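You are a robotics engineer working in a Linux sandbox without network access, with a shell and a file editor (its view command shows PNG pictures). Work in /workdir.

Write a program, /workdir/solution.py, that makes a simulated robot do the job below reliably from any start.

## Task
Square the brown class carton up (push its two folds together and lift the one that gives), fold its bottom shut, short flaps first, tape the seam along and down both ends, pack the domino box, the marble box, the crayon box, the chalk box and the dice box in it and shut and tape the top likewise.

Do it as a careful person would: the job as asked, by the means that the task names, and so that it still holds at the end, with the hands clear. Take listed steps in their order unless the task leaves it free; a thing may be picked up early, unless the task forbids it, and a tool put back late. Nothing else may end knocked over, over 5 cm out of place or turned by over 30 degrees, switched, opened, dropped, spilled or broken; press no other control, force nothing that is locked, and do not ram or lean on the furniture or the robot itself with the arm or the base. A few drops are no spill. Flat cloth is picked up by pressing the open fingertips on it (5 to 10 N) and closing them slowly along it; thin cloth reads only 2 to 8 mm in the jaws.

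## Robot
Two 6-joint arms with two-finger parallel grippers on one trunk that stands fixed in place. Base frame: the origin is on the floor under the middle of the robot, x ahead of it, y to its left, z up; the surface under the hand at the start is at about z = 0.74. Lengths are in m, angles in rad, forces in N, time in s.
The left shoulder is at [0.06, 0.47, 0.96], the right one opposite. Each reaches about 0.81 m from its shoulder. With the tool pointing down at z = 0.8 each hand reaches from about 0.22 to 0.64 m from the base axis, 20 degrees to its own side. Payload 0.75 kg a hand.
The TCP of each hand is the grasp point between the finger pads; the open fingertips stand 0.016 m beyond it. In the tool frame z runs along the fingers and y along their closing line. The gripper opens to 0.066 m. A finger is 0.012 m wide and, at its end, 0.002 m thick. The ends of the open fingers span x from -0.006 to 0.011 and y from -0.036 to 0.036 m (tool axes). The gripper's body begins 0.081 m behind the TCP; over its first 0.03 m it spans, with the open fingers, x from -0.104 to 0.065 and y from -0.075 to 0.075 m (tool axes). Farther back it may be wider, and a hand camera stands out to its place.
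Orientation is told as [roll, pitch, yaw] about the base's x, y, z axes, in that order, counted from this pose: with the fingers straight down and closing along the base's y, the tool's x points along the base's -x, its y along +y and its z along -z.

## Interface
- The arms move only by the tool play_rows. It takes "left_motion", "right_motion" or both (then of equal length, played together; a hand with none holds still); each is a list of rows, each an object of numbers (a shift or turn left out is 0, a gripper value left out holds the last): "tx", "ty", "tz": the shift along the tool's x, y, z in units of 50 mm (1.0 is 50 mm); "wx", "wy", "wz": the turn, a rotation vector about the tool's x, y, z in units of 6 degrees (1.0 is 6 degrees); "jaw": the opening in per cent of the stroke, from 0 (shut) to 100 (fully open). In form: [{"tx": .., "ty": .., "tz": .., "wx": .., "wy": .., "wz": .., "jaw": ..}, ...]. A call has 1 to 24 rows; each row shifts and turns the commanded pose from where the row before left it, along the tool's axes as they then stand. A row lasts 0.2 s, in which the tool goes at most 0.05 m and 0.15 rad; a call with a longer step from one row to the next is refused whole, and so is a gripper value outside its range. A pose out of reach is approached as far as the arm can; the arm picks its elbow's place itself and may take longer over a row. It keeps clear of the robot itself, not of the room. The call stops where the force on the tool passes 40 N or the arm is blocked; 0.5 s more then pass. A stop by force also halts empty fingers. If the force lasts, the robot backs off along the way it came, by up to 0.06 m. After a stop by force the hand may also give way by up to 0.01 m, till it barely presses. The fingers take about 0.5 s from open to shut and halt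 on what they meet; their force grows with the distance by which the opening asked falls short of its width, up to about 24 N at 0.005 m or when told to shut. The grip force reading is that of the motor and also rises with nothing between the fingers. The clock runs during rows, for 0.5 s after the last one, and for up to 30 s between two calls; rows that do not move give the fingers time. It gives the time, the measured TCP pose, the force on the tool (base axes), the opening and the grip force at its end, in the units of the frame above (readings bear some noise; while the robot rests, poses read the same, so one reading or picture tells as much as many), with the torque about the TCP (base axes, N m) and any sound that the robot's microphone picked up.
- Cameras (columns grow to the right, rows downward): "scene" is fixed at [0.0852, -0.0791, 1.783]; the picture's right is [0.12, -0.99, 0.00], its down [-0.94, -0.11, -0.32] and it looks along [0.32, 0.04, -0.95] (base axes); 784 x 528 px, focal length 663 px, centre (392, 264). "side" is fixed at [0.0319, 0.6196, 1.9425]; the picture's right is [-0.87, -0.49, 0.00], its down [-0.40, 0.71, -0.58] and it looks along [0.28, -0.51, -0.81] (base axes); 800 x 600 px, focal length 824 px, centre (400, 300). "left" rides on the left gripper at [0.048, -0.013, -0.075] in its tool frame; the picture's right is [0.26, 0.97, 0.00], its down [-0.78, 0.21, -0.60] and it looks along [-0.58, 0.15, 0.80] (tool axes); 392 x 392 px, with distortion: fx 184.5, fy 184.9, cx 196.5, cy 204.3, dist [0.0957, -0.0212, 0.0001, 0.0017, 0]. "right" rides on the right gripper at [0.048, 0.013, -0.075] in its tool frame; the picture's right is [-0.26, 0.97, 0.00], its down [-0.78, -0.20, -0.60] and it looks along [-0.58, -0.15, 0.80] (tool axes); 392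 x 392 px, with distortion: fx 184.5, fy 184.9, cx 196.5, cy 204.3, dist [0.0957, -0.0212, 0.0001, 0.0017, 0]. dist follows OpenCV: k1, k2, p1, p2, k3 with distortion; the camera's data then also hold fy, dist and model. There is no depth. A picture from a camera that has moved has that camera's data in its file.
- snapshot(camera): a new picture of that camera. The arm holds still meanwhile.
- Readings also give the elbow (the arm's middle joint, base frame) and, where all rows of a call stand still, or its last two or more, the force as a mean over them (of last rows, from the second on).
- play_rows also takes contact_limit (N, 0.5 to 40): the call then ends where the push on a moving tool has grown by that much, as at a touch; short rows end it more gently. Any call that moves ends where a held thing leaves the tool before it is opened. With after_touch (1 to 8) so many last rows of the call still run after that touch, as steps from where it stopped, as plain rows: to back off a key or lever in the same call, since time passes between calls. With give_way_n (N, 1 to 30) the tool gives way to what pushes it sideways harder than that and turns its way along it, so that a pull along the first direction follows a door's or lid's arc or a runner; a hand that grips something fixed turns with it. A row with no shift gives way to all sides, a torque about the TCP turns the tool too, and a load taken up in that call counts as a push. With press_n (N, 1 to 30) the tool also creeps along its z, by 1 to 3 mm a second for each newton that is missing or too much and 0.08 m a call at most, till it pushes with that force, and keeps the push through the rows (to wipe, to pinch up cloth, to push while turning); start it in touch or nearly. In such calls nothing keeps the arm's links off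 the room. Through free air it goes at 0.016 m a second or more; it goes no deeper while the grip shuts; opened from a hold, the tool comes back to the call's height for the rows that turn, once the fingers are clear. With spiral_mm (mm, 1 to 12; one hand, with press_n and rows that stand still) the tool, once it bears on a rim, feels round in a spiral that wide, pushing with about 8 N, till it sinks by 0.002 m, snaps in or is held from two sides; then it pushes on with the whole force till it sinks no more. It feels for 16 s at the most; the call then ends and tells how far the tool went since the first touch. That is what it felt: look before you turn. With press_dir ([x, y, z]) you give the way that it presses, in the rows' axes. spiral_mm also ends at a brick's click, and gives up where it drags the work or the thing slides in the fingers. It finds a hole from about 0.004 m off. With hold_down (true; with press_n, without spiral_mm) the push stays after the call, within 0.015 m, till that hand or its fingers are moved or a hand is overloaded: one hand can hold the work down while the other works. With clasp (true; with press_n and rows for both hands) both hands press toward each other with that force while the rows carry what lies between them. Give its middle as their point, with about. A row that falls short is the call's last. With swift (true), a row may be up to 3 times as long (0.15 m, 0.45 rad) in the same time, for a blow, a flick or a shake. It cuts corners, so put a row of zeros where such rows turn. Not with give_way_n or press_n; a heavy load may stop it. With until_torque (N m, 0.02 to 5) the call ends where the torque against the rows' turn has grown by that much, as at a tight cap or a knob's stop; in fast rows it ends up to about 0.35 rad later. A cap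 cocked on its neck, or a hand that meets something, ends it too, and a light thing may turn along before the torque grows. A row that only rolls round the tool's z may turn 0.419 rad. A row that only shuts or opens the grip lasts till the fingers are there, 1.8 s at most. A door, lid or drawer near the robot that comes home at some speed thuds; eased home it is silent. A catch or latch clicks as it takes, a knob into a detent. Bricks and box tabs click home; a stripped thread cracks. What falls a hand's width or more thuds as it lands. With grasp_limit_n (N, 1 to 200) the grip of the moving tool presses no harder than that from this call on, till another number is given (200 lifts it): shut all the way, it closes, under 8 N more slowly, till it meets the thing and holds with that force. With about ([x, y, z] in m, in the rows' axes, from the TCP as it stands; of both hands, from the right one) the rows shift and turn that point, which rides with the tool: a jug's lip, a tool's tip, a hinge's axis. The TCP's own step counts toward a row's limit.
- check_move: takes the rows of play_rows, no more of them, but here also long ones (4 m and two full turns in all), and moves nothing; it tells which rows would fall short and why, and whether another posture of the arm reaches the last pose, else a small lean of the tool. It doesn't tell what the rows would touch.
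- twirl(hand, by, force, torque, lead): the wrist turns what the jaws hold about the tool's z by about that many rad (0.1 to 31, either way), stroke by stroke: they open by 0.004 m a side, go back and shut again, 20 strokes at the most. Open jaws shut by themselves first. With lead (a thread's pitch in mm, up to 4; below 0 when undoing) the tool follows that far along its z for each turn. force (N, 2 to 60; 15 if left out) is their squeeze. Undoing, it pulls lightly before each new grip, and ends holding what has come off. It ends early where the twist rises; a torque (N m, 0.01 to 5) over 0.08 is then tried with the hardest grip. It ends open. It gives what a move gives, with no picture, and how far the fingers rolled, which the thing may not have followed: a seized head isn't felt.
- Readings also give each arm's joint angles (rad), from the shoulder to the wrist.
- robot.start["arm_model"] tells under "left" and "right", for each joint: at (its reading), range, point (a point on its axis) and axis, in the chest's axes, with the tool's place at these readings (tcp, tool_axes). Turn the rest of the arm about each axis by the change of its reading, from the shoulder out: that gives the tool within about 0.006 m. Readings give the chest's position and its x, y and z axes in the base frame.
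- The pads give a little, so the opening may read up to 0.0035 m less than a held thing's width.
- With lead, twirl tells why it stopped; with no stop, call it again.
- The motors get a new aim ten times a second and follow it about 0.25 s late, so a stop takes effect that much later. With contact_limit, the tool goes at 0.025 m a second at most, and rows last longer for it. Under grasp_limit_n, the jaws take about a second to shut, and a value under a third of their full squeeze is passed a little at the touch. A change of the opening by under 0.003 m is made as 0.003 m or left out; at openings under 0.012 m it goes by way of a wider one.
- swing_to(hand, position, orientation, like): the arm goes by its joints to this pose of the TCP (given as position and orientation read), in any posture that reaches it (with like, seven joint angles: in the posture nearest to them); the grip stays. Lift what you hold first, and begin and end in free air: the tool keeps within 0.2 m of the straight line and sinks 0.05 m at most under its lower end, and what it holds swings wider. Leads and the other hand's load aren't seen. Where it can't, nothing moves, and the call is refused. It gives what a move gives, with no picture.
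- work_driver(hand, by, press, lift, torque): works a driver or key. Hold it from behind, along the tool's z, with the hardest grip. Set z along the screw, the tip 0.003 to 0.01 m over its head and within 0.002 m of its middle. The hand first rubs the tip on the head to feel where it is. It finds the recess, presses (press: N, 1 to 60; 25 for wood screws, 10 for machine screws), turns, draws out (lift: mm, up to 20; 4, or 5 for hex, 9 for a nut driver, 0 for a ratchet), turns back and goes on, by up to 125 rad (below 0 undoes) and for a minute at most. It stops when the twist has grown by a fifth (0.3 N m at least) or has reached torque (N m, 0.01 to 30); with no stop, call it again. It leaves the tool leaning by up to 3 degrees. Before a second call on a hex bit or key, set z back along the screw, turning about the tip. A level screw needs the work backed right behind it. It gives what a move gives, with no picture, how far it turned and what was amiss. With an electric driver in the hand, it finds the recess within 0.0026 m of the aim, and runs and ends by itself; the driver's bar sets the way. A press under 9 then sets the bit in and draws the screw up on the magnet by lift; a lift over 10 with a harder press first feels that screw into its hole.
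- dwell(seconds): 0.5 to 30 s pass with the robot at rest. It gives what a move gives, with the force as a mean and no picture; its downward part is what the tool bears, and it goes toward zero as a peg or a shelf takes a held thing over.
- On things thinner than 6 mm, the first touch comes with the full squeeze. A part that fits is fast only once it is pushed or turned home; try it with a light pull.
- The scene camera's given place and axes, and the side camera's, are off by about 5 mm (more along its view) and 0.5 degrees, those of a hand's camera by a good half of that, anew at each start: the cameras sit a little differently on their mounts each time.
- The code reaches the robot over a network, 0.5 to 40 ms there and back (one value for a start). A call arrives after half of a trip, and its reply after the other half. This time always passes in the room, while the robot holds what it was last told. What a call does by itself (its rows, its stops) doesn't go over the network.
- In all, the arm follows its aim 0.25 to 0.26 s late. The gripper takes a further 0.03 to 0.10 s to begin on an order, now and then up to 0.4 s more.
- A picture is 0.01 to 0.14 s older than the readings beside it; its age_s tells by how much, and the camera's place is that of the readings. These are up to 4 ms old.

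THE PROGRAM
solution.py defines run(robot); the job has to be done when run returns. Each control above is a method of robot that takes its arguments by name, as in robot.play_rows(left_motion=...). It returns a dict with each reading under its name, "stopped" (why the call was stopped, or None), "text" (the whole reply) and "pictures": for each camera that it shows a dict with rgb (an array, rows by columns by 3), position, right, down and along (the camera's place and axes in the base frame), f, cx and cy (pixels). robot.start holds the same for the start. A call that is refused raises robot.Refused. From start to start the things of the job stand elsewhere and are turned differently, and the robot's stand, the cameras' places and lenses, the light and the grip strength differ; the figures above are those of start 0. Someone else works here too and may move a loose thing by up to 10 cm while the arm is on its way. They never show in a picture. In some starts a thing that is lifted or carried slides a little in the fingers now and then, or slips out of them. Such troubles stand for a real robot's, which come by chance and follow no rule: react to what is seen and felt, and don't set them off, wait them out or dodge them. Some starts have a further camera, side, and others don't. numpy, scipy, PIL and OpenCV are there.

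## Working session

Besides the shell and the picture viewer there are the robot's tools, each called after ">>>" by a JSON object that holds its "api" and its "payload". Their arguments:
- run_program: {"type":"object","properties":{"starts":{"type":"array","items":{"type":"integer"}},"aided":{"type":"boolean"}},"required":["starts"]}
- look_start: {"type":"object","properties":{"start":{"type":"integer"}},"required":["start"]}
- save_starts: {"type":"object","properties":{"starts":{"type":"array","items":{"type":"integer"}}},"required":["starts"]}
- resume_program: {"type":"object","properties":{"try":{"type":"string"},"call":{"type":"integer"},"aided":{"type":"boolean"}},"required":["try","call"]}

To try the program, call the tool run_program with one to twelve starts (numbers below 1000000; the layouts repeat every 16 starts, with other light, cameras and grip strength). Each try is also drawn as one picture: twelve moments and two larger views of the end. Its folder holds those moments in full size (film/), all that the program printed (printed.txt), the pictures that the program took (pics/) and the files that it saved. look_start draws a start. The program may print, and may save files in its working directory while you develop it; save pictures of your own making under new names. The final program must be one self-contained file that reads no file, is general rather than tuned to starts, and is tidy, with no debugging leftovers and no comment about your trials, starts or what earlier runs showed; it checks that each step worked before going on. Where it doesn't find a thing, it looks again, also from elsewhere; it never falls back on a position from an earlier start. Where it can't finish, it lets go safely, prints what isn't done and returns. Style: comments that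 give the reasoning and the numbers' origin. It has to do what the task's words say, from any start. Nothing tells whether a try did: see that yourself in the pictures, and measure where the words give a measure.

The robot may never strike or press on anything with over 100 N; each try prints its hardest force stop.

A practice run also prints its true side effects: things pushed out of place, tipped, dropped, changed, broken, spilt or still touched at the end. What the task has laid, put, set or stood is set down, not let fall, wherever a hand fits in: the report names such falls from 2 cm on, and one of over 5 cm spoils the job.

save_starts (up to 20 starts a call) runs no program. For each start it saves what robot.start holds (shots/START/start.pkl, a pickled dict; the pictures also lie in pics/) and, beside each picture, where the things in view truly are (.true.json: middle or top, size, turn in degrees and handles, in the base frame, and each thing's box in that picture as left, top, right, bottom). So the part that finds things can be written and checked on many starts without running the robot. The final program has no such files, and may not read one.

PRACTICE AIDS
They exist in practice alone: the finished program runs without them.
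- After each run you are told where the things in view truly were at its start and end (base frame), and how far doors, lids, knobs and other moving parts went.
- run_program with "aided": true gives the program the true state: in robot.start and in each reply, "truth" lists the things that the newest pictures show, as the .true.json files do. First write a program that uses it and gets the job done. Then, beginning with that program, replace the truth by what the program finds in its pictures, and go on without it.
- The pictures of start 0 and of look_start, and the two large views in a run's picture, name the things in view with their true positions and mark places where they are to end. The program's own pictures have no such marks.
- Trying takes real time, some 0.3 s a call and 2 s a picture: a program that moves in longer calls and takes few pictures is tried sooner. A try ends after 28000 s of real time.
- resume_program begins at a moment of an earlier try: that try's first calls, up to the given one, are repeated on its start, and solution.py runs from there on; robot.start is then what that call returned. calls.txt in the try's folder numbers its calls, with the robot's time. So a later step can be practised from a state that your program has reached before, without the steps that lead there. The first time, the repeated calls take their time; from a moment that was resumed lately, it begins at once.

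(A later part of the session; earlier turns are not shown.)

```bash
cd /workdir; cat src/10_arms.py; cat src/30_poses.py
```

```text
# ---------------------------------------------------------------- geometry
# Lengths are in m and angles in degrees, except for joints (rad). A pose is (TCP, tool axes as columns).
X, Y, Z = np.eye(3)
HANDS = ('left', 'right')
TABLE = 0.74
TIP = 0.016          # the fingertips stand this far beyond the TCP
STROKE = 0.066       # the widest opening
FULL_GRIP = 200      # the grasp limit that means none


class Snag(Exception):
    """A step cannot be planned or did not go as planned."""


def sin(deg):
    return np.sin(np.radians(deg))


def cos(deg):
    return np.cos(np.radians(deg))


def unit(v):
    return np.asarray(v, float) / np.linalg.norm(v)


def way(deg):
    """The level direction at this bearing from the base's x."""
    return np.array([cos(deg), sin(deg), 0.0])


def bearing(v):
    return np.degrees(np.arctan2(v[1], v[0]))


def level(v):
    return np.array([v[0], v[1], 0.0])


def near_angle(deg, ref, period=360):
    return ref + (deg - ref + period / 2) % period - period / 2


def turn(axis, deg):
    k = np.cross(np.eye(3), unit(axis))
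    return np.eye(3) + sin(deg) * k + (1 - cos(deg)) * k @ k


CUBE = np.array(list(itertools.product((-0.5, 0.5), repeat=3)))
CIRCLE = np.array([way(deg) for deg in range(0, 360, 30)])


def cuboid(middle, yaw, size):
    return middle + (CUBE * size) @ turn(Z, yaw).T


def lean(toward, deg):
    """The tool's z when the hand's body leans this way from upright."""
    return -Z * cos(deg) - unit(toward) * sin(deg)


def frame(z, x):
    """Tool axes with this z, and x (the hand camera's side) as near to the given way as can be."""
    z = unit(z)
    x = unit(x - z * (z @ x))
    return np.column_stack([x, np.cross(z, x), z])


def tip_at(point, axes, side=0.0):
    """The pose that puts a fingertip, `side` from the middle along the tool's y, at this point."""
    return point - axes[:, 2] * TIP - axes[:, 1] * side, axes


def shifted(pose, by):
    return pose[0] + by, pose[1]


def backed(pose, by):
    return shifted(pose, -by * pose[1][:, 2])


def between(a, b, part):
    twist = Rotation.from_matrix(a[1].T @ b[1]).as_rotvec()
    return a[0] + (b[0] - a[0]) * part, a[1] @ Rotation.from_rotvec(twist * part).as_matrix()


def rows_needed(a, b, step):
    """A row turns by 4 rad for each metre of its step, and stays under the robot's limit of 0.15 rad."""
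    angle = np.arccos(np.clip((np.trace(a[1].T @ b[1]) - 1) / 2, -1, 1))
    return int(max(1, np.ceil(np.linalg.norm(b[0] - a[0]) / step), np.ceil(angle / np.clip(4 * step, 0.05, 0.14))))


# ---------------------------------------------------------------- the arm's kinematics
# Link lengths and joint ranges as robot.start["arm_model"] gives them; the third of the seven joints is fixed.
SHOULDER = {'left': np.array([0.06, 0.47, 0.96]), 'right': np.array([0.06, -0.47, 0.96])}
MIRROR = {'left': -1.0, 'right': 1.0}
ELBOW = np.array([0.06, 0.0, 0.3])
UPPER_ARM, FOREARM, WRIST_TO_TCP = np.linalg.norm(ELBOW), 0.3, 0.2
ELBOW_SET = np.arctan2(ELBOW[0], ELBOW[2])
JOINT_LOW = np.array([-3.054, -1.815, 0.035, -3.054, -1.8326, -3.054])
JOINT_HIGH = np.array([3.054, 1.2217, 3.1067, 3.054, 2.199, 3.054])
TOOL_IN_WRIST = np.array([[0, 0, 1.0], [0, 1, 0], [-1, 0, 0]])
TOOL_DOWN = np.diag([-1.0, 1, -1])


def spin(axis, rad):
    c, s, i, j = np.cos(rad), np.sin(rad), (axis + 1) % 3, (axis + 2) % 3
    m = np.eye(3)
    m[i, i], m[i, j], m[j, i], m[j, j] = c, -s, s, c
    return m


def forward(hand, q):
    s = MIRROR[hand]
    upper = spin(2, s * q[0]) @ spin(1, q[1])
    fore = upper @ spin(1, q[2] - np.pi / 2)
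    axes = fore @ spin(0, s * q[3]) @ spin(1, q[4]) @ spin(0, s * q[5]) @ TOOL_IN_WRIST
    return SHOULDER[hand] + upper @ ELBOW + fore[:, 0] * FOREARM + axes[:, 2] * WRIST_TO_TCP, axes


def inverse(hand, pose, near=None):
    """The joints for a pose, whatever their ranges, or None. The wrist can take a pose in two ways: the one nearer
    to `near` is given, or else the usual one, unless the wrist is nearly straight and would be wound up twice."""
    s, d = MIRROR[hand], pose[0] - pose[1][:, 2] * WRIST_TO_TCP - SHOULDER[hand]
    far = np.linalg.norm(d)
    if not 0.05 < far < UPPER_ARM + FOREARM - 0.001:
        return None
    yaw = np.arctan2(d[1], d[0])
    pitch = np.arctan2(np.hypot(d[0], d[1]), d[2]) - ELBOW_SET - np.arccos(
        (UPPER_ARM ** 2 + far ** 2 - FOREARM ** 2) / (2 * UPPER_ARM * far))
    bend = np.pi + ELBOW_SET - np.arccos((UPPER_ARM ** 2 + FOREARM ** 2 - far ** 2) / (2 * UPPER_ARM * FOREARM))
    m = (spin(2, yaw) @ spin(1, pitch + bend - np.pi / 2)).T @ pose[1] @ TOOL_IN_WRIST.T
    both = [np.array([s * yaw, pitch, bend, s * np.arctan2(k * m[1, 0], -k * m[2, 0]),
                      k * np.arccos(np.clip(m[0, 0], -1, 1)), s * np.arctan2(k * m[0, 1], k * m[0, 2])]) for k in (1, -1)]
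    if near is None:
        return both[bool(both[0][4] < 0.8 and abs(both[0][3]) + abs(both[0][5]) > 4.4)]
    return min((near_angle(q, near, 2 * np.pi) for q in both), key=lambda q: np.abs(q - near).sum())


def reach(hand, poses, least_bend=0.25):
    """The room (m) that is left to the arm along these poses: to full stretch, to being folded up against its own
    shoulder, to the joints' ends and to a straight wrist (0.1 rad counts as 0.02 m). Below zero, it cannot do them."""
    room, q = 1.0, None
    for pose in poses:
        far = np.linalg.norm(pose[0] - pose[1][:, 2] * WRIST_TO_TCP - SHOULDER[hand])
        room = min(room, 0.602 - far, far - 0.145)
        q = inverse(hand, pose, q)
        if q is not None:
            room = min(room, 0.2 * min((q - JOINT_LOW).min(), (JOINT_HIGH - q).min(), abs(q[4]) - least_bend))
    return room


def hand_points(pose, opening):
    """Points on the hull of the gripper: fingers, rail, both cameras and wrist housing (sizes from its data sheet)."""
    w, rail = opening / 2, 0.075
    finger = [(x * back / 0.08, w + 0.002 + 0.45 * back, TIP - back) for back in (0, 0.015, 0.03, 0.045, 0.06, 0.08) for x in (-0.018, 0.018)]
    half = finger + [(0.025, rail, -0.083), (-0.025, rail, -0.083), (0.025, rail, -0.11), (-0.025, rail, -0.11),
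                     (0.062, 0.02, -0.072), (0.062, 0.02, -0.11), (-0.06, 0.022, -0.085), (-0.104, 0.022, -0.088),
                     (-0.104, 0.022, -0.125), (0.03, 0.03, -0.16), (-0.03, 0.03, -0.16), (0.03, 0.03, -0.22), (-0.03, 0.03, -0.22)]
    return pose[0] + np.vstack([half, np.multiply(half, (1, -1, 1))]) @ pose[1].T


class Arms:
    """Moves the two arms. The joints are soft, so each hand has an aim (where the tool is to be) and a bias
    (how far beyond the aim the motors are sent), which grows with what the readings show to be missing.
    All poses are true ones, in which the joints' offsets are allowed for, except for what is read and sent."""

    def __init__(self, robot):
        self.robot, self.reply, self.sounds = robot, robot.start, []
        self.sent, self.aim, self.bias = {}, {}, {}
        self.squeeze = FULL_GRIP
        self.offsets = {hand: np.zeros(6) for hand in HANDS}
        for hand in HANDS:
            self.sent[hand] = self.read_pose(hand)
            self.yield_up(hand)

    def read_pose(self, hand):
        axes = Rotation.from_euler('xyz', self.reply[hand + '_orientation']).as_matrix() @ TOOL_DOWN
        return np.array(self.reply[hand + '_position']), axes

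    def joints(self, hand):
        return np.array(self.reply[hand + '_joint angles'])[[0, 1, 3, 4, 5, 6]] + self.offsets[hand]

    def pose(self, hand):
        return forward(hand, self.joints(hand))

    def force(self, hand):
        return np.array(self.reply[hand + '_contact_force'])

    def width(self, hand):
        return self.reply[hand + '_grip_width']

    def missing(self, hand):
        return self.aim[hand][0] - self.pose(hand)[0]

    def call(self, name, **arguments):
        try:
            reply = getattr(self.robot, name)(**arguments)
        except self.robot.Refused as refusal:
            raise Snag(str(refusal)) from refusal
        if 'left_position' in reply:
            self.reply = reply
        for line in reply['text'].splitlines():
            if line.startswith('heard:'):
                self.sounds += [word.strip() for word in line[len('heard:'):].split(',')]
        return reply

    def wait(self, seconds):
        self.call('dwell', seconds=seconds)

    def yield_up(self, hand):
        """Aim at where the tool is: the next move takes the load off it."""
        self.aim[hand], self.bias[hand] = self.pose(hand), (np.zeros(3), np.eye(3))

    def posture(self, hand, pose, near):
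        """The joints for the pose with the bias on it, or with as much of the bias as the arm can reach."""
        shift, twist = self.bias[hand]
        full = pose[0] + shift, twist @ pose[1]
        for part in (1, 0.75, 0.5, 0.25, 0):
            joints = inverse(hand, between(pose, full, part), near)
            if joints is not None:
                return joints
        raise Snag(f'the {hand} arm does not reach {pose[0].round(2)}')

    def follow(self, paths, jaws=None, step=0.03, **options):
        """Take each hand through its poses (the same number for both), in straight lines of `step` a row."""
        rows, last, joints = {hand: [] for hand in paths}, dict(self.sent), {hand: self.joints(hand) for hand in paths}
        for poses in zip(*paths.values()):
            joints = {hand: self.posture(hand, pose, joints[hand]) for hand, pose in zip(paths, poses)}
            goals = {hand: forward(hand, np.clip(joints[hand] - self.offsets[hand], JOINT_LOW + 0.01, JOINT_HIGH - 0.01)) for hand in paths}
            count = max(rows_needed(last[hand], goal, step) for hand, goal in goals.items())
            for hand, goal in goals.items():
                rows[hand] += [between(last[hand], goal, (i + 1) / count) for i in range(count)]
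                last[hand] = goal
        for first in range(0, len(next(iter(rows.values()))), 24):
            self.play({hand: rows[hand][first:first + 24] for hand in paths}, jaws or {}, options)
        for hand in paths:
            self.aim[hand] = paths[hand][-1]

    def play(self, rows, jaws, options):
        motions, ends = {}, {}
        for hand, poses in rows.items():
            motion = motions[hand + '_motion'] = []
            for (p0, r0), (p1, r1) in zip([self.sent[hand]] + poses, poses):
                twist = Rotation.from_matrix(r0.T @ r1).as_rotvec(degrees=True) / 6
                motion.append(dict(zip(('tx', 'ty', 'tz', 'wx', 'wy', 'wz'), map(float, [*r0.T @ (p1 - p0) / 0.05, *twist]))))
            if hand in jaws:
                motion[0]['jaw'] = float(jaws[hand])
            ends[hand] = poses[-1]
        reply = self.call('play_rows', **motions, **options)
        self.sent.update(ends)
        short = [hand for hand in rows if hand + ' hand out of reach' in reply['text']]
        if reply['stopped'] or short:
            # The robot then counts on from where the tool is; after a stop it does so for both hands.
            for hand in HANDS if reply['stopped'] else short:
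                self.sent[hand] = self.read_pose(hand)
                self.yield_up(hand)
            raise Snag(reply['stopped'] or f'the {short[0]} arm fell short of its pose')

    def go(self, hand, pose, jaw=None, **options):
        self.follow({hand: [pose]}, None if jaw is None else {hand: jaw}, **options)

    def shift(self, hand, by, **options):
        self.go(hand, shifted(self.aim[hand], by), **options)

    def grip(self, jaws, newtons=FULL_GRIP):
        options, self.squeeze = {'grasp_limit_n': newtons} if newtons != self.squeeze else {}, newtons
        self.follow({hand: [self.aim[hand]] for hand in jaws}, jaws, **options)

    def let_go(self, jaws):
        """Take the load off first, or the hands would spring away as the fingers open."""
        for hand in jaws:
            self.yield_up(hand)
        self.follow({hand: [self.aim[hand]] for hand in jaws}, step=0.01)
        self.grip(jaws)

    def correct(self, hand, free=None, gain=0.8, limit=0.045):
        """Add what is missing to the bias, but not along `free`, the way in which the hand bears on something."""
        shift, twist = self.bias[hand]
        error = self.missing(hand)
        if free is not None:
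            error = error - free * (free @ error)
        shift = shift + gain * error
        off = Rotation.from_matrix(self.aim[hand][1] @ self.pose(hand)[1].T).as_rotvec()
        twist = (Rotation.from_rotvec(gain * off) * Rotation.from_matrix(twist)).as_rotvec()
        self.bias[hand] = (shift * min(1, limit / (np.linalg.norm(shift) + 1e-9)),
                           Rotation.from_rotvec(twist * min(1, 0.12 / (np.linalg.norm(twist) + 1e-9))).as_matrix())
        return np.linalg.norm(error)

    def settle(self, *hands, tolerance=0.003, rounds=4, free=None, limit=0.045):
        """Creep onto the aim. Returns how far the worse hand still is from it."""
        for done in range(rounds + 1):
            before = dict(self.bias)
            error = max([self.correct(hand, free, limit=limit) for hand in hands])
            if error < tolerance or done == rounds:
                self.bias = before
                return error
            self.follow({hand: [self.aim[hand]] for hand in hands}, step=0.01)

    def track(self, poses_at, values, pieces=1, step=0.012, free=None, limit=0.045):
        """Follow {hand: pose} = poses_at(value) through the values under load, correcting after each piece."""
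        for piece in np.array_split(np.asarray(values, float), pieces):
            poses = [poses_at(value) for value in piece]
            self.follow({hand: [p[hand] for p in poses] for hand in poses[0]}, step=step)
            for hand in poses[0]:
                self.correct(hand, free, limit=limit)

    def press(self, hand, newtons, limit=0.055):
        """Send the hand on downward until it reads this force; a stretched arm gives about 2 mm a newton."""
        for _ in range(7):
            lack = newtons - self.force(hand)[2]
            shift, twist = self.bias[hand]
            if self.missing(hand)[2] > 0.015:
                raise Snag(f'there is nothing under the {hand} hand to press on')
            if lack < 1 or shift[2] <= -limit:
                return
            self.bias[hand] = shift - Z * min(0.0018 * lack, 0.012), twist
            self.go(hand, self.aim[hand], step=0.006)

    def touch_down(self, *hands):
        """Sink onto what is just below. Friction in the joints is steady on the way, so a rise in force is the touch."""
        self.follow({hand: [shifted(self.aim[hand], -0.006 * Z)] for hand in hands}, step=0.006)
        free = {hand: self.force(hand)[2] for hand in hands}
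        for _ in range(12):
            sinking = [hand for hand in hands if self.force(hand)[2] - free[hand] < 3]
            if not sinking:
                return
            self.follow({hand: [shifted(self.aim[hand], -0.003 * Z)] for hand in sinking})
        raise Snag('nothing was felt under the hand')

    def glide(self, ways, jaws, step):
        """From one posture to another joint by joint, which keeps to the joints' ranges, never below the straight line."""
        count = int(np.ceil(max(np.abs(end - start).max() for start, end in ways.values()) / 0.11)) + 1
        paths = {hand: [] for hand in ways}
        for (hand, (start, end)), part in itertools.product(ways.items(), np.arange(1, count + 1) / count):
            pose = forward(hand, start + (end - start) * part)
            raised = shifted(pose, Z * max(0, between(forward(hand, start), forward(hand, end), part)[0][2] - pose[0][2]))
            paths[hand].append(raised if reach(hand, [raised]) > 0 else pose)
        self.follow(paths, jaws, step)

    def swing(self, hand, joints):
        joints = joints - self.offsets[hand]
        position, axes = forward(hand, joints)
        self.call('swing_to', hand=hand, position=position.tolist(), like=np.insert(joints, 2, 0).tolist(),
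                  orientation=Rotation.from_matrix(axes @ TOOL_DOWN).as_euler('xyz').tolist())
        self.sent[hand] = position, axes

    def travel(self, goals, jaws=None, step=0.045):
        """Through free air. Rows lose their way where the wrist is straight, so the arm swings across that."""
        ways = {}
        for hand, goal in goals.items():
            self.bias[hand], offsets = (np.zeros(3), np.eye(3)), self.offsets[hand]
            start, end = inverse(hand, self.sent[hand], self.joints(hand) - offsets), inverse(hand, goal)
            if end is None:
                raise Snag(f'the {hand} arm does not reach {goal[0].round(2)}')
            start = self.joints(hand) if start is None else start + offsets
            if (start - offsets)[4] * (end - offsets)[4] < 0:
                parts = (abs(start - offsets)[4] + np.array([-0.2, 0.2])) / abs(end - start)[4]
                before, beyond = start + np.outer(parts.clip(0, 1), end - start)
                self.glide({hand: (start, before)}, jaws, step)
                self.swing(hand, start := beyond)
            ways[hand] = start, end
        self.glide(ways, jaws, step)
        self.aim.update(goals)


# ---------------------------------------------------------------- where the hands go
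PARKED = {'left': (np.array([0.22, 0.55, 1.12]), TOOL_DOWN), 'right': (np.array([0.22, -0.62, 1.12]), TOOL_DOWN)}
ROOM = 0.025         # room that is enough, in reach and around things: more than the arms' and cameras' errors
FINGER = STROKE / 2


def roomiest(options, room, what, enough=ROOM, least=0.0):
    """The first option that leaves enough room, or else the one that leaves most."""
    best, most = None, least
    for option in options:
        found = room(option, most)
        if found >= enough:
            return option
        if found > most:
            best, most = option, found
    if best is None:
        raise Snag(f'there is no room to {what}')
    return best


def least_of(rooms, floor):
    """The least of some rooms, which are worked out only while the result can still beat `floor`."""
    least = np.inf
    for room in rooms:
        least = min(least, room)
        if least <= floor:
            break
    return least


def stop_pose(blank, ahead, corner=0):
    """Shut fingers on the table at the left fold. As the wall there rises they climb it and then lean back, so
    that the hand clears both the wall and the goods behind it."""
    z = 0.055 * np.clip((corner - 30) / 35, 0, 1)
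    point = blank.at(-LENGTH / 2 - 0.012 + z * cos(corner) / sin(max(corner, 30)), ahead, z)
    return tip_at(point, frame(lean(-blank.u, max(20, corner - 52)), -blank.ahead))


def lifter_pose(blank, corner, radius=WIDTH):
    """Open fingers side by side at the right fold, which rises on an arc as the carton opens to `corner`."""
    point = blank.at(LENGTH / 2 + radius * cos(corner) + 0.018, z=radius * sin(corner))
    return tip_at(point, frame(lean(blank.u, 15), blank.u))


def pinch_pose(carton, side, along, tilt, angle):
    """Fingers astride a long flap that stands at `angle`, the hand tilted in its plane toward the right end."""
    point = carton.on_flap(side, angle, FLAP - 0.02, along)
    up = unit(point - carton.on_flap(side, angle, 0, along))
    return point, frame(-up * cos(tilt) - carton.u * sin(tilt), -carton.u)


def haul_poses(carton):
    """Each hand holds a long flap toward its own shoulder. The left one has to lean, and stays 2 cm over the short flap."""
    return {'left': pinch_pose(carton, 'far', -0.06, -42, carton.flaps['far']),
            'right': pinch_pose(carton, 'near', 0.085, 5, carton.flaps['near'])}


def end_pusher_pose(carton, end, angle):
    """The fingertips of the hand of that end behind its short flap."""
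    body = lean(-carton.u, 40) if end == 'left' else lean(carton.u, 5)
    return tip_at(carton.on_flap(end, angle, 0.062, off=0.007), frame(body, -carton.u))


def span_pose(carton, z):
    """Open fingers that hold both short flaps down, leaning out of the way of the far flap and the left hand."""
    axes = frame(-Z - 0.4 * carton.u + 0.18 * carton.n, -carton.n)
    return tip_at(carton.at(-0.058, -0.012, z), axes, FINGER * np.sign(axes[:, 1] @ -carton.u))


def folder_pose(carton, angle):
    """The left hand's hold on the far flap, tilted so far that the hand passes the left end as it folds the flap."""
    return pinch_pose(carton, 'far', -0.095, -67, angle)


def side_pusher_pose(carton, angle):
    """One open finger behind the near flap; the other passes over it and comes down on the far flap."""
    axes = turn(carton.u, 25 * np.clip(1 - angle / 85, 0, 1)) @ frame(lean(carton.u, 10), -carton.u)
    # While the flap is upright the push is level and tends to shove the carton, so it acts near the free edge.
    radius = np.interp(angle, (0, 35, 85), (0.066, 0.074, WIDTH / 2 - FINGER + 0.002))
    return tip_at(carton.on_flap('near', angle, radius, 0.015, 0.004), axes, FINGER * np.sign(axes[:, 1] @ -carton.n))


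def straddle_pose(carton):
    """One finger on each long flap, with the seam between them, at the left end and leaning away from the gun."""
    return tip_at(carton.at(-0.09, z=0.001), frame(lean(-carton.u, 45), -carton.u))


def anchor_pose(carton, angle):
    """Shut fingers on the far flap, leaning away from the seam so that the other hand passes."""
    out = unit(carton.n - 0.7 * carton.u)
    return tip_at(carton.on_flap('far', angle, 0.056, -0.05, 0.001), frame(lean(out, 48), carton.n))


def end_viewing_pose(carton, skew):
    """Upright beyond the right end, with the camera, which looks in between the fingers, on the outside."""
    return carton.at(LENGTH / 2 + 0.08, z=0.07), frame(-Z, way(carton.yaw + skew))


def box_grip(box, toward, pitch, camera, tilt=0):
    """Fingers across a box, their tips up to 19 mm under its top. The hand leans by `pitch` toward one end (1 or -1),
    which leaves the box level, and by `tilt` to the side. `camera` is 1 with the camera toward that end, or else -1."""
    along, depth = toward * way(box.yaw), min(0.019, box.height - 0.003 - FINGER * abs(sin(tilt)))
    return tip_at(box.top - depth * Z, turn(along, tilt) @ frame(lean(along, pitch), camera * along))


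# Toward which end and which side of the carton each box goes. Boxes of like height lie side by side, so that the
# finger between them clears the first one's edge. There is no room left on the floor for the dice box.
SLOTS = {'domino': (-1, -1), 'marble': (-1, 1), 'crayon': (1, 1), 'chalk': (1, -1), 'dice': (1, 1)}
ALOFT = 0.15            # a box that is carried so high passes over the others even when it swings and the arm sags
PACKING_PITCH = 16      # the hand leans away from the carton's end by this, for its camera to pass the short flap


def slot(carton, name):
    """A box in its place in the carton: 12 mm from the end wall, or on the crayon box."""
    (end, side), (length, width, height) = SLOTS[name], BOXES[name]
    u, n, floor = LENGTH / 2 - 0.014 - length / 2, 0.018 + width / 2, FLOOR
    if name == 'dice':
        u, n, floor = 0.052, 0.018 + BOXES['crayon'][1] / 2, FLOOR + BOXES['crayon'][2]
    return Block(carton.at(end * u, side * n, floor + height - carton.rim), carton.yaw, length, width, height)


def stowing(carton, name):
    """The hand's way from above the flaps to a box's place. Its fingers widen to 0.15 m, so that it can be upright only
    in the middle of the carton: as it sinks and moves out to the wall, it rolls about the box's inner lower edge."""
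    (end, side), box = SLOTS[name], slot(carton, name)
    point, axes = box_grip(box, -end, PACKING_PITCH, -1)
    edge, poses = box.top - box.height * Z - side * box.width / 2 * carton.n, []
    for height, tilt, inward in (0.215, 2, 1), (0.11, 4, 0.8), (0.07, 12, 0.4), (0.045, 18, 0.12), (0, 21, 0):
        roll = turn(carton.u, side * tilt * (0.75 if name == 'dice' else 1))
        away = inward * (0.3 * level(carton.middle - box.top) + 0.7 * (carton.middle - box.top) @ carton.n * carton.n)
        poses.append((edge + roll @ (point - edge) + away + Z * max(0, FLOOR + height - edge[2], 0.4 * height), roll @ axes))
    return poses


@dataclass
class Clasp:
    """Open fingers round an upright edge of the carton, which centres itself between them; on a flat wall they would
    slip. `edge` is the place held, in the carton's own axes. The hand's body stands up from the level by `pitch`, with
    the camera above (1) or below (-1), and turns toward its own shoulder by up to `give`."""
    hand: str
    edge: np.ndarray
    pitch: float
    camera: int
    give: float = 0.0

    @property
    def out(self):
        return unit(level(self.edge))

    def pose(self, box, squeeze):
        middle, axes = box
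        split = unit(np.sign(level(self.edge)))
        skew = np.clip(0.4 * near_angle(bearing(SHOULDER[self.hand] - middle - axes @ self.edge) - bearing(axes @ split), 0), -self.give, self.give)
        out = turn(Z, skew) @ split
        # As the carton rolls over, the pitch goes through zero, so that the hand's body is the upper part again.
        side, pitch = turn(out, -skew) @ Z, self.pitch * axes[2, 2]
        # The fingertips span a right angle, so their middle is half the opening from the edge (less their own width).
        tips = self.edge - turn(Z, -skew) @ split * (FINGER - 0.006) - self.out * squeeze
        point, tool = tip_at(tips, frame(-out * cos(pitch) - side * sin(pitch), self.camera * side))
        return middle + axes @ point, axes @ tool


def tail_pose(gun, camera, pitch, slope=0, sweep=0):
    """Fingers on the tail of the gun, which turns between them as it is lifted to this slope. With a sweep of 1 its head
    stays where it is. The hand leans by `pitch` at first, and then so that the head hangs forward."""
    along, length = way(gun.yaw), 0.297
    point = level(gun.handle) + along * (sweep * length * (1 - cos(slope)) - 0.04)
    height = TABLE + 0.026 * cos(slope) + length * sin(slope)
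    return point + height * Z, frame(lean(-along, np.interp(slope, (0, 90), (pitch, 25))), camera * (gun.side or 1) * along)


def tipping(gun, camera, pitch, roll):
    """Poses in which the hand has tipped the gun from its edge by this much, and by less and less."""
    (point, axes), along = tail_pose(gun, camera, pitch), way(gun.yaw)
    foot = level(point) + TABLE * Z + 0.025 * np.sign(roll) * np.cross(along, Z)
    return [(foot + turn(along, part) @ (point - foot), turn(along, part) @ axes) for part in np.linspace(roll, 0, 5)]


def gun_pose(carton, place, tilt):
    """The gun upright with its roller at place = (u, n, z), the handle raised by `tilt` from the left end."""
    along = carton.u * cos(tilt) - Z * sin(tilt)
    return carton.at(*place), np.column_stack([along, np.cross(-carton.n, along), -carton.n])
```

```bash
cd /workdir; cat dev/sn.sh; echo; cat dev/lg.sh; echo; for s in 3 8; do echo == $s; grep -h SNAG runs/110_start$s/log.txt | cut -c1-190 | head -20; done
```

```text
#!/bin/bash
# sn.sh run : last step and snags of each start
for d in runs/$1_*; do echo "--- ${d#runs/} $(grep -E '#### ' $d/log.txt | tail -1 | cut -c1-50)"; grep -E "SNAG|FAILED|!!" $d/log.txt | grep -v -E "heard: (rip|snap)|!! stopped" | sed 's/; the commanded pose is now the measured one//' | cut -c1-${2:-170} | head -10; done

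#!/bin/bash
# lg.sh RUNDIR from to [regex to keep] : compact log
awk -v a=$2 -v b=$3 '$1>=a && $1<=b' /workdir/runs/$1/log.txt | grep -E "${4:-.}" | sed -E 's/ bias \[[^]]*\]//; s/ q \[.*//; s/np.float64//g; s/ t=[0-9.]+//; s/array//g; s/ +/ /g' | cut -c1-${5:-150}

== 3
254 SNAG shut the bottom and tape one half of it it found no way there; nothing moved call:210 < call:2301 < swing:354 < travel:371 < arrive:1394 < fold_far_flap:1776 < shut:1827 < tape_half
417 SNAG shut the bottom and tape one half of it the tape does not reach down the end tape_half:2002
583 SNAG shut the bottom and tape one half of it the tape does not take on the end end:1353 < tape_half:1986
838 SNAG tape the other half of the bottom the roller does not meet the carton press_on:1269 < press_true:1272 < end:1340 < tape_half:1986
946 SNAG tape the other half of the bottom the roller does not meet the carton press_on:1269 < press_true:1272 < end:1340 < tape_half:1986
1048 SNAG tape the other half of the bottom the roller does not meet the carton press_on:1269 < press_true:1272 < end:1340 < tape_half:1986
1154 SNAG tape the other half of the bottom the roller does not meet the carton press_on:1269 < press_true:1272 < end:1340 < tape_half:1986
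1255 SNAG tape the other half of the bottom the roller does not meet the carton press_on:1269 < press_true:1272 < end:1340 < tape_half:1986
1558 SNAG pack the domino box stopped in row 6 (right hand): the held thing left the tool; the commanded pose is now the measured one take:2174 < pack:2218
1676 SNAG pack the crayon box stopped in row 5 (right hand): the held thing left the tool; the commanded pose is now the measured one take:2174 < pack:2218
1896 SNAG shut the top and tape one half of it there is nothing under the left hand to press on press:324 < fold_far_flap:1784 < shut:1827 < tape_half:1978
2009 SNAG shut the top and tape one half of it the gun has turned in the fingers draw:1318 < tape_half:1983
2099 SNAG shut the top and tape one half of it the roller does not meet the carton press_on:1269 < find_seam:1297 < draw:1330 < tape_half:1983
2175 SNAG shut the top and tape one half of it the roller does not meet the carton press_on:1269 < find_seam:1297 < draw:1330 < tape_half:1983
2241 SNAG shut the top and tape one half of it the roller does not meet the carton press_on:1269 < find_seam:1297 < draw:1330 < tape_half:1983
2305 SNAG shut the top and tape one half of it the roller does not meet the carton press_on:1269 < find_seam:1297 < draw:1330 < tape_half:1983
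== 8
212 SNAG shut the bottom and tape one half of it it found no way there; nothing moved call:210 < call:2301 < swing:354 < travel:371 < arrive:1394 < fold_far_flap:1776 < shut:1827 < tape_half
339 SNAG shut the bottom and tape one half of it the roller is caught roll:1284 < end:1343 < tape_half:1986
670 SNAG pack the domino box stopped in row 8 (left hand): the held thing left the tool; the commanded pose is now the measured one take:2174 < pack:2214
740 SNAG pack the marble box stopped in row 6 (left hand): the held thing left the tool; the commanded pose is now the measured one take:2174 < pack:2214
809 SNAG pack the crayon box stopped in row 7 (left hand): the held thing left the tool; the commanded pose is now the measured one take:2174 < pack:2214
1026 SNAG shut the top and tape one half of it there is nothing under the left hand to press on press:324 < fold_far_flap:1784 < shut:1827 < tape_half:1978
```

```bash
cd /workdir; dev/lg.sh 110_start3 812 840 . 175; ls runs/110_start3/shots | awk -F_ '$1>780 && $1<850' | tr '\n' ' '
```

```text
812 ~ r at [ 0.555 -0.419 1.003] miss [-2 -2 17] rot [-1 -1 -1] F [ 4 -1 -6] w 0.0217
813 ~ r at [ 0.554 -0.419 1.006] miss [-1 -2 21] rot [-1 -1 -1] F [ 3 -1 -6] w 0.0217
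814 ~ r at [ 0.547 -0.408 1.013] miss [-1 -1 18] rot [-1 -1 -1] F [ 4 -2 -6] w 0.0217
815 !! heard: rip
815 ~ r at [ 0.544 -0.409 1.016] miss [-5 12 14] rot [0 0 1] F [ 7 -6 -2] w 0.0220
816 ~ r at [ 0.541 -0.409 1.019] miss [-8 22 11] rot [0 0 2] F [ 8 -8 -2] w 0.0220
816 bite 0.023 0.003 [0.129 0.012 0.004] 1 [11.137 1.666 -2. ] 0.220
817 ~ r at [ 0.537 -0.398 1.016] miss [-5 11 8] rot [0 1 1] F [ 5 -4 -3] w 0.0229
817 end -0.001 [ 0.119 0.011 -0.001] 1 [ 6.257 1.518 -3.4 ] 0.229
818 ~ r at [ 0.536 -0.397 1.013] miss [-3 10 5] rot [0 1 0] F [ 4 -4 -3] w 0.0226
818 end -0.005 [ 0.118 0.01 -0.005] 1 [ 5.737 0.543 -3. ] 0.226
819 ~ r at [ 0.535 -0.397 1.009] miss [-3 10 3] rot [0 1 0] F [ 3 -4 -3] w 0.0226
819 end -0.009 [ 0.118 0.009 -0.009] 1 [ 4.491 0.284 -3. ] 0.226
820 ~ r at [ 0.535 -0.396 1.005] miss [-2 9 1] rot [0 1 0] F [ 2 -3 -3] w 0.0226
820 end -0.014 [ 0.117 0.009 -0.014] 1 [ 3.663 -0.249 -2.8 ] 0.226
821 ~ r at [ 0.535 -0.397 1. ] miss [-3 9 0] rot [0 2 0] F [ 2 -3 -2] w 0.0226
821 end -0.020 [ 0.118 0.009 -0.02 ] 1 [ 4.214 0.227 -2.4 ] 0.226
822 ~ r at [ 0.536 -0.396 0.993] miss [-3 9 1] rot [0 2 0] F [ 2 -3 -4] w 0.0226
822 end -0.027 [ 0.118 0.01 -0.027] 1 [ 3.882 0.085 -4. ] 0.226
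823 ~ r at [ 0.535 -0.396 0.986] miss [-2 9 2] rot [1 2 0] F [ 2 -4 -3] w 0.0226
823 end -0.034 [ 0.117 0.008 -0.034] 1 [ 4.329 -0.327 -2.6 ] 0.226
824 ~ r at [ 0.535 -0.395 0.982] miss [-2 8 0] rot [0 2 0] F [ 2 -4 -2] w 0.0226
824 end -0.038 [ 0.117 0.01 -0.038] 1 [ 4.246 -0.272 -1.7 ] 0.226
825 ~ r at [ 0.536 -0.396 0.975] miss [-3 8 1] rot [0 2 0] F [ 3 -4 -2] w 0.0226
825 end -0.045 [ 0.117 0.01 -0.045] 1 [ 4.878 0.509 -1.6 ] 0.226
826 ~ r at [ 0.536 -0.396 0.97 ] miss [-3 8 0] rot [0 2 0] F [ 3 -4 -3] w 0.0226
826 end -0.049 [ 0.117 0.011 -0.049] 1 [ 4.656 0.535 -3.3 ] 0.226
827 !! heard: snap
827 ~ r at [ 0.554 -0.418 0.964] miss [ 2 -6 6] rot [-1 0 0] F [-3 2 -4] w 0.0226
829 ~ r at [ 0.534 -0.383 1.074] miss [-3 1 16] rot [-1 -2 0] F [ 2 0 -4] w 0.0226
830 ~ r at [ 0.504 -0.333 1.163] miss [-5 1 17] rot [-1 -3 0] F [ 0 0 -6] w 0.0223
831 ~ r at [ 0.564 -0.427 1.019] miss [ 0 -3 6] rot [0 0 0] F [-1 1 -5] w 0.0223
832 ~ r at [ 0.557 -0.418 1.005] miss [-1 -1 18] rot [-1 -2 -1] F [ 3 -2 -5] w 0.0223
833 ~ r at [ 0.556 -0.417 1.005] miss [ 0 -2 22] rot [-1 -2 -1] F [ 2 -1 -6] w 0.0223
834 ~ r at [ 0.558 -0.417 1.008] miss [ 0 0 22] rot [-1 -2 0] F [ 1 0 -5] w 0.0223
835 ~ r at [ 0.552 -0.405 1.014] miss [-2 0 17] rot [-1 -2 -1] F [ 4 -2 -5] w 0.0223
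836 ~ r at [ 0.544 -0.396 1.014] miss [-2 2 15] rot [-1 -1 0] F [ 6 -2 -4] w 0.0223
837 ~ r at [ 0.539 -0.396 1.014] miss [-6 13 14] rot [0 0 0] F [ 6 -6 -4] w 0.0226
838 ~ r at [ 0.534 -0.391 1.014] miss [-8 19 14] rot [0 1 1] F [ 8 -6 -4] w 0.0229
838 SNAG tape the other half of the bottom the roller does not meet the carton press_on:1269 < press_true:1272 < end:1340 < tape_half:1986
839 == snag C(0.354,-0.157 y-56.9 c88 L90 R90 N90 F90) l miss [ 0 -1 -7] F [-1 2 15] w 0.0658 r miss [-8 19 14] F [ 8 -6 -4] w 0.0229
840 ~ r at [ 0.536 -0.389 1.056] miss [-2 -2 18] rot [-1 -2 0] F [ 1 1 -5] w 0.0229
0839_scene.jpg 
```

```bash
cd /workdir; dev/lg.sh 110_start8 322 340 . 175; cat dev/tail.py
```

```text
322 ~ r at [ 0.595 -0.378 1.015] miss [-3 3 24] rot [ 0 -2 -1] F [ 6 -1 -5] w 0.0218
323 ~ r at [ 0.588 -0.376 1.018] miss [-6 11 20] rot [ 0 -2 0] F [ 6 -3 -2] w 0.0218
324 ~ r at [ 0.583 -0.378 1.022] miss [-9 23 16] rot [ 0 -1 2] F [ 9 -7 -2] w 0.0218
324 bite 0.023 0.000 [0.127 0.011 0.008] 0 [10.805 2.794 -1.5 ] 0.218
325 ~ r at [ 0.583 -0.378 1.02 ] miss [-9 23 11] rot [ 0 -1 2] F [ 8 -6 0] w 0.0218
325 end 0.008 [0.126 0.013 0.008] 0 [ 9.645 2.321 -0.3 ] 0.218
326 ~ r at [ 0.583 -0.378 1.017] miss [-9 23 9] rot [-1 -1 3] F [ 8 -7 3] w 0.0218
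326 end 0.007 [0.125 0.015 0.007] 0 [10.321 1.252 3.1 ] 0.218
327 ~ r at [ 0.583 -0.379 1.015] miss [-8 24 5] rot [-1 -2 3] F [ 7 -8 3] w 0.0218
327 end 0.007 [0.125 0.015 0.007] 0 [10.174 0.598 3.2 ] 0.218
328 ~ r at [ 0.583 -0.38 1.014] miss [-8 25 0] rot [-2 -2 3] F [ 7 -7 4] w 0.0218
328 end 0.006 [0.125 0.016 0.006] 0 [9.505 0.886 3.6 ] 0.218
329 ~ r at [ 0.583 -0.38 1.013] miss [-8 25 -5] rot [-2 -2 3] F [ 6 -6 5] w 0.0218
329 end 0.005 [0.126 0.016 0.005] 0 [8.316 0.695 5.2 ] 0.218
330 ~ r at [ 0.584 -0.381 1.01 ] miss [-9 26 -9] rot [-2 -2 4] F [ 6 -8 5] w 0.0218
330 end 0.003 [0.127 0.019 0.003] 0 [9.794 0.133 5.4 ] 0.218
331 ~ r at [ 0.585 -0.382 1.004] miss [-10 27 -8] rot [-2 -2 5] F [ 7 -8 6] w 0.0221
331 end -0.002 [ 0.127 0.02 -0.002] 0 [10.343 0.331 5.7 ] 0.221
332 ~ r at [ 0.586 -0.383 0.999] miss [-11 28 -9] rot [-2 -2 5] F [ 6 -8 5] w 0.0225
332 end -0.007 [ 0.129 0.021 -0.007] 0 [10.442 -0.654 5. ] 0.225
333 ~ r at [ 0.585 -0.383 0.992] miss [-11 28 -8] rot [-2 -3 5] F [ 7 -7 6] w 0.0231
333 end -0.012 [ 0.128 0.02 -0.012] 0 [10.272 1.034 5.7 ] 0.231
334 ~ r at [ 0.585 -0.384 0.988] miss [-11 29 -11] rot [-3 -3 5] F [ 6 -8 8] w 0.0231
334 end -0.013 [ 0.127 0.021 -0.013] 0 [10.301 -0.668 7.5 ] 0.231
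335 ~ r at [ 0.586 -0.384 0.983] miss [-12 29 -12] rot [-3 -4 6] F [ 6 -8 8] w 0.0235
335 end -0.016 [ 0.127 0.023 -0.016] 0 [10.385 -0.091 7.5 ] 0.235
336 ~ r at [ 0.587 -0.385 0.979] miss [-13 30 -13] rot [-4 -5 6] F [ 8 -6 8] w 0.0237
336 end -0.018 [ 0.128 0.025 -0.018] 0 [9.765 1.836 7.7 ] 0.237
337 ~ r at [ 0.587 -0.386 0.974] miss [-13 31 -14] rot [-4 -5 7] F [ 7 -9 8] w 0.0239
337 end -0.021 [ 0.128 0.026 -0.021] 0 [11.342 0.289 8.3 ] 0.239
338 ~ r at [ 0.588 -0.387 0.968] miss [-13 32 -14] rot [-4 -6 8] F [ 8 -9 8] w 0.0244
338 end -0.025 [ 0.129 0.026 -0.025] 0 [11.813 0.55 8.4 ] 0.244
339 ~ r at [ 0.588 -0.387 0.962] miss [-14 32 -14] rot [-4 -7 8] F [ 8 -8 10] w 0.0250
339 end -0.030 [ 0.128 0.027 -0.03 ] 0 [11.039 1.183 9.5 ] 0.250
339 SNAG shut the bottom and tape one half of it the roller is caught roll:1284 < end:1343 < tape_half:1986
340 == snag C(0.380,-0.143 y-49.5 c88 L90 R90 N90 F90) l miss [-2 1 -9] F [-1 0 13] w 0.0659 r miss [-14 32 -14] F [ 8 -8 10] w 0.0250


# ================================================================ development only
import os, pickle, time, traceback
np.set_printoptions(precision=3, suppress=True, linewidth=200)
LOG = open('log.txt', 'w', buffering=1)
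COUNT = [0]; RAW = open('raw.pkl', 'wb')
def fmt(a):
    if isinstance(a, (float, np.floating)): return '%.3f' % a
    if isinstance(a, Carton): return 'C(%.3f,%.3f y%.1f c%.0f %s)' % (*a.middle[:2], a.yaw, a.corner, ' '.join('%s%.0f' % (k[0].upper(), v) for k, v in a.flaps.items()))
    if isinstance(a, Clasp): return 'K(%s p%d g%d c%d)' % (a.out[:2].round(), a.pitch, a.give, a.camera)
    if isinstance(a, dict): return fmt(tuple(a.values()))
    if isinstance(a, Blank): return 'B(%.3f,%.3f y%.1f c%.0f)' % (*a.middle[:2], a.yaw, a.corner)
    if isinstance(a, tuple): return '(' + ' '.join(map(fmt, a)) + ')'
    return str(a)
def note(*a): print(COUNT[0], *map(fmt, a), file=LOG)
_call = Arms.call
def call(self, name, **k):
    try: reply = _call(self, name, **k)
    finally: COUNT[0] += 1
    if name == 'snapshot':
        LASTSHOT[0] = reply; os.makedirs('shots', exist_ok=True); p = reply['pictures'][k['camera']]
        cv2.imwrite('shots/%04d_%s.jpg' % (COUNT[0], k['camera']), p['rgb'][..., ::-1], [cv2.IMWRITE_JPEG_QUALITY, 97])
        pickle.dump(dict(picture={a: b for a, b in p.items() if a != 'rgb'}, truth=reply.get('truth'), joints={h: self.joints(h) for h in HANDS}, offsets=self.offsets), open('shots/%04d.pkl' % COUNT[0], 'wb'))
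    for l in reply['text'].split('\n'):
        if not l.startswith(('left_', 'right_', 'chest', 'time_s', 'taken', 'left joints allow', 'right joints allow', 'stops so far')) and l: note('  !!', l[:200])
    return reply
Arms.call = call
_follow = Arms.follow
def follow(self, paths, *a, **k):
    try: _follow(self, paths, *a, **k)
    finally:
        pickle.dump(dict(call=COUNT[0], sent=dict(self.sent), offsets=self.offsets, reply={k: v for k, v in self.reply.items() if k.startswith(('left_', 'right_'))}), RAW); RAW.flush()
        for h in paths:
            p = self.pose(h); note('    ~', h[0], 't=%.1f' % self.reply['time_s'], 'at', p[0], 'miss', ((paths[h][-1][0] - p[0]) * 1000).round().astype(int), 'rot', Rotation.from_matrix(paths[h][-1][1] @ p[1].T).as_rotvec(degrees=True).round().astype(int),
                 'bias', (self.bias[h][0] * 1000).round().astype(int), 'F', self.force(h).round().astype(int), 'w %.4f' % self.width(h), 'q', self.joints(h).round(1))
Arms.follow = follow
Job.note = staticmethod(note)

class Truth:
    "what the truth lists of the newest pictures say"
    def __init__(s, arms): s.arms = arms; s.all = {}; s.take(arms.reply)
    def take(s, r):
        new = {t['name'].replace('brown class carton ', ''): t for t in r.get('truth') or []}; s.all.update(new); return new
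    def look(s, cams=('scene', 'side', 'right', 'left'), tag=None):
        T = {}; pics = {}
        for c in cams:
            if c != cams[0] and len(cams) > 1 and (tag in ('blank', 'goods') or sum('flap' in k for k in T) >= 5 and any('wall' in k for k in T)): break
            try: r = s.arms.call('snapshot', camera=c)
            except Snag: continue
            T.update(s.take(r)); pics[c] = r['pictures'][c]
        if False:
            os.makedirs('looks', exist_ok=True)
            pickle.dump(dict(truth=T, pictures={k: {a: b for a, b in p.items() if a != 'rgb'} for k, p in pics.items()}, call=COUNT[0], tag=tag,
                             poses={h: s.arms.pose(h) for h in HANDS}, widths={h: s.arms.width(h) for h in HANDS}), open('looks/%d.pkl' % COUNT[0], 'wb'))
        return T
    @staticmethod
    def walls(T):
        "centre of each wall and the carton's own axes u (left->right wall) and a (to the top flaps)"
        W = {}; u = a = d = None
        for w in ('front', 'back', 'left', 'right'):
            for e, sg in (('bottom', 1), ('top', -1)):
                t = T.get(f'{w} {e} flap')
                if t:
                    ax = np.array(t['axis'])
                    if w == 'front': u = -sg * ax
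                    if w == 'back': u = sg * ax
                    if w == 'left': d = sg * ax
                    if w == 'right': d = -sg * ax
            t = T.get(w + ' wall')
            if t: a = -np.array(t['axis'])
        if a is None and u is not None and d is not None: a = unit(np.cross(d, u))
        if a is None: return None
        for w in ('front', 'back', 'left', 'right'):
            for e, sg in (('bottom', 1), ('top', -1)):
                t = T.get(f'{w} {e} flap')
                if t: W[w] = np.array(t['pivot']) + sg * a * (0.0505 if w in ('front', 'back') else 0.047)
            t = T.get(w + ' wall')
            if t: W[w] = np.array(t['centre'])
        th = [t['now'] if w != 'back' else 180 - t['now'] for w in ('left', 'right', 'back') for t in [T.get(w + ' wall')] if t]
        th = np.mean(th) if th else np.degrees(np.arccos(np.clip(unit(u) @ unit(d), -1, 1)))
        if 'left' in W and 'right' in W: u = W['right'] - W['left']
        if u is None: u = turn(a, th) @ d
        u = unit(u); d = turn(a, -th) @ u
        off = dict(front=-WIDTH / 2 * d, back=WIDTH / 2 * d, left=-LENGTH / 2 * u, right=LENGTH / 2 * u)
        return np.mean([W[w] - off[w] for w in W], axis=0), u, d, a, th
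    def state(s, T, guess=None):
        got = s.walls(T)
        if got is None:
            t, i = T.get('brown class carton'), T.get('inside')
            if not t and not i: return None
            u = way((t or i)['yaw']); th = getattr(guess, 'corner', 90.0)
            if (t['tilt'] < 45) if t else isinstance(guess, Blank):
                return Blank(level(t['centre'] if t else np.array(i['top']) + 0.0445 * np.cross(Z, u)), bearing(u), th)
            if not t or guess is None: return None
            if u @ way(-45) < 0: u = -u
            d = turn(Z, th) @ u; m = min((level(t['centre']) + k * WIDTH / 2 * d for k in (1, -1)), key=lambda m: np.linalg.norm(m - guess.middle))
            return Carton(m, bearing(u), t['centre'][2] + WALL / 2, th + 0.001, dict.fromkeys(ENDS + SIDES, np.nan))
        m, u, d, a, th = got
        if abs(a[2]) < 0.7: return Blank(level(m - WIDTH / 2 * d), bearing(u), th)
        e = 'bottom' if a[2] < 0 else 'top'; names = dict(left='left', right='right', near='front', far='back')
        if np.cross(u, d)[2] < 0: d = -d; th = 180 - th; names.update(near='back', far='front')
        if u @ way(-45) < 0: u = -u; names = dict(left='right', right='left', near=names['far'], far=names['near'])
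        return Carton(level(m), bearing(u), m[2] + WALL / 2, th, {k: T.get(f'{w} {e} flap', {}).get('now', np.nan) for k, w in names.items()})

def trail(e): return ' < '.join('%s:%d' % (f.name, f.lineno) for f in traceback.extract_tb(e.__traceback__)[::-1] if f.name not in ('follow', 'play', 'go', 'persist'))
def check(self, tag):
    if os.environ.get('DRY') or tag != 'snag': return
    T = TRUTH[0].look(('scene',), tag=tag); a = self.arms
    try: c = TRUTH[0].state(T, self.carton or self.blank)
    except Exception: c = None
    note('==', tag, 't=%.0f' % a.reply['time_s'], c,
         *['%s miss %s F %s w %.4f' % (h[0], (a.missing(h) * 1000).round().astype(int), a.force(h).round().astype(int), a.width(h)) for h in HANDS if np.linalg.norm(a.aim[h][0] - PARKED[h][0]) > 0.02])
Job.check = check
_fits = Eyes.fits
def fits(self, views, thing, share):
    got = _fits(self, views, thing, share); T = TRUTH[0].take(LASTSHOT[0]) if LASTSHOT[0] else {}
    try: c = TRUTH[0].walls(T) and TRUTH[0].state(T, thing)
    except Exception: c = None
    if c and type(c) is type(thing): note('      truth', c, 'err', ((thing.middle - c.middle)[:2] * 1000).round(), '%.1f' % near_angle(thing.yaw - c.yaw, 0, 180))
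    return got
Eyes.fits = fits
LASTSHOT = [None]
TRUTH = [None]

def run(robot):
    job = Job(robot); TRUTH[0] = Truth(job.arms); first = 0
    def state():
        return dict(job={k: (type(v).__name__, v) for k, v in vars(job).items() if k not in ('arms', 'eyes')}, arms={k: v for k, v in vars(job.arms).items() if k not in ('robot', 'reply')},
                    eyes={k: v for k, v in vars(job.eyes).items() if k not in ('arms', 'things', 'latest')}, reply={k: v for k, v in job.arms.reply.items() if k != 'pictures'}, count=COUNT[0], all=TRUTH[0].all)
    class P(pickle.Pickler):
        def persistent_id(s, o): return (type(o).__name__, vars(o)) if type(o).__name__ in ('Block', 'Blank', 'Carton', 'Gun', 'Camera') else None
    class U(pickle.Unpickler):
        def persistent_load(s, p): o = object.__new__(globals()[p[0]]); vars(o).update(p[1]); return o
    if RESUME:
        first = RESUME[1]; d = U(open('/workdir/runs/%s/state/%d.pkl' % RESUME, 'rb')).load()
        vars(job).update({k: v[1] for k, v in d['job'].items()}); vars(job.arms).update(d['arms']); vars(job.eyes).update(d['eyes']); job.eyes.things = job.things; job.arms.reply = d['reply'] if 'left_position' not in robot.start else robot.start; job.arms.aim.update({h: PARKED[h] for h in HANDS if np.allclose(job.arms.aim[h][0], PARKED[h][0])}); COUNT[0] = d['count']; TRUTH[0].all = d['all']
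    os.makedirs('state', exist_ok=True)
    for i, step in list(enumerate([(s, eval('lambda: '+s,dict(globals(),j=job))) for s in STEPS.split(';')] if STEPS else job.steps()))[0 if STEPS else first:LAST]:
        P(open('state/%d.pkl' % i, 'wb')).dump(state()); note('#### step', i, step[0], 't=%.0f' % job.arms.reply['time_s']); t0 = time.process_time()
        try:
            if STEPS: step[1]()
            elif not job.persist(*step): raise Snag('given up')
        except Exception as e:
            note('FAILED', repr(e), ' < '.join('%s:%d' % (f.name, f.lineno) for f in traceback.extract_tb(e.__traceback__)[::-1])); print('failed', i, repr(e)); return
    P(open('state/%d.pkl' % (i + 1), 'wb')).dump(state()); note('#### end', i + 1)


def true_gun(g, guess):
    "axes of the gun from its centre, handle, yaw and tilt"
    e = np.array(g['centre']) - np.array(g['handles'][0])
    def res(v):
        A = Rotation.from_rotvec(v).as_matrix() @ guess
        return np.r_[(A @ (0.0934, 0.017, 0) - e) / 0.0005, (np.degrees(np.arccos(A[2, 2])) - g['tilt']) / 0.3, near_angle(bearing(A[:, 0]) - g['yaw'], 0) / 0.3 * 0.3, v / 0.3]
    s = least_squares(res, np.zeros(3)); A = Rotation.from_rotvec(s.x).as_matrix() @ guess
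    return np.array(g['handles'][0]) - A @ GUN_HANDLE, A, np.degrees(guess.T @ s.x).round(1), s.cost

def true_roller(taper):
    T = TRUTH[0].look(['side'], tag=None); g = T.get('blue tape gun')
    if not g or not g.get('handles'): T = TRUTH[0].look(['scene']); g = T.get('blue tape gun')
    if not g or not g.get('handles'): return 'unseen'
    c = TRUTH[0].state(T, taper.carton) or taper.carton; A = turn(Z, c.yaw)
    p, R, off, cost = true_gun(g, held(taper.arms.pose('right'))[1]); R = A.T @ R
    return 'true %s tilt %.0f twist/swivel/rock %s axis %s cost %.1f' % ((p - c.at(0)) @ A, np.degrees(np.arctan2(-R[2, 0], R[0, 0])), off, R[:, 2].round(2), cost)



def in_hand(j, tag, cam='right'):
    "the gun's true pose against the one reckoned from the joints, and its roller on the carton"
    T = TRUTH[0].look([cam]); g = T.get('blue tape gun')
    if not g or not g.get('handles'): return note('GUN', tag, 'unseen')
    a = j.arms; p0, R0 = held(a.pose('right')); p, R, off, cost = true_gun(g, R0); c = j.carton; A = turn(Z, c.yaw)
    note('GUN', tag, 'twist/swivel/pry', off, 'grip', ((p + R @ GUN_GRIP - p0 - R0 @ GUN_GRIP) @ R0 * 1000).round(), 'true', ((p - c.at(0)) @ A * 1000).round(), 'read', ((p0 - c.at(0)) @ A * 1000).round(),
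         'axis', (A.T @ R[:, 2]).round(2), 'F', (a.force('right') @ A).round(1), 'w %.1f' % (1000 * a.width('right')), 'ff %.0f' % a.reply['right_finger_force'], a.sounds)
```

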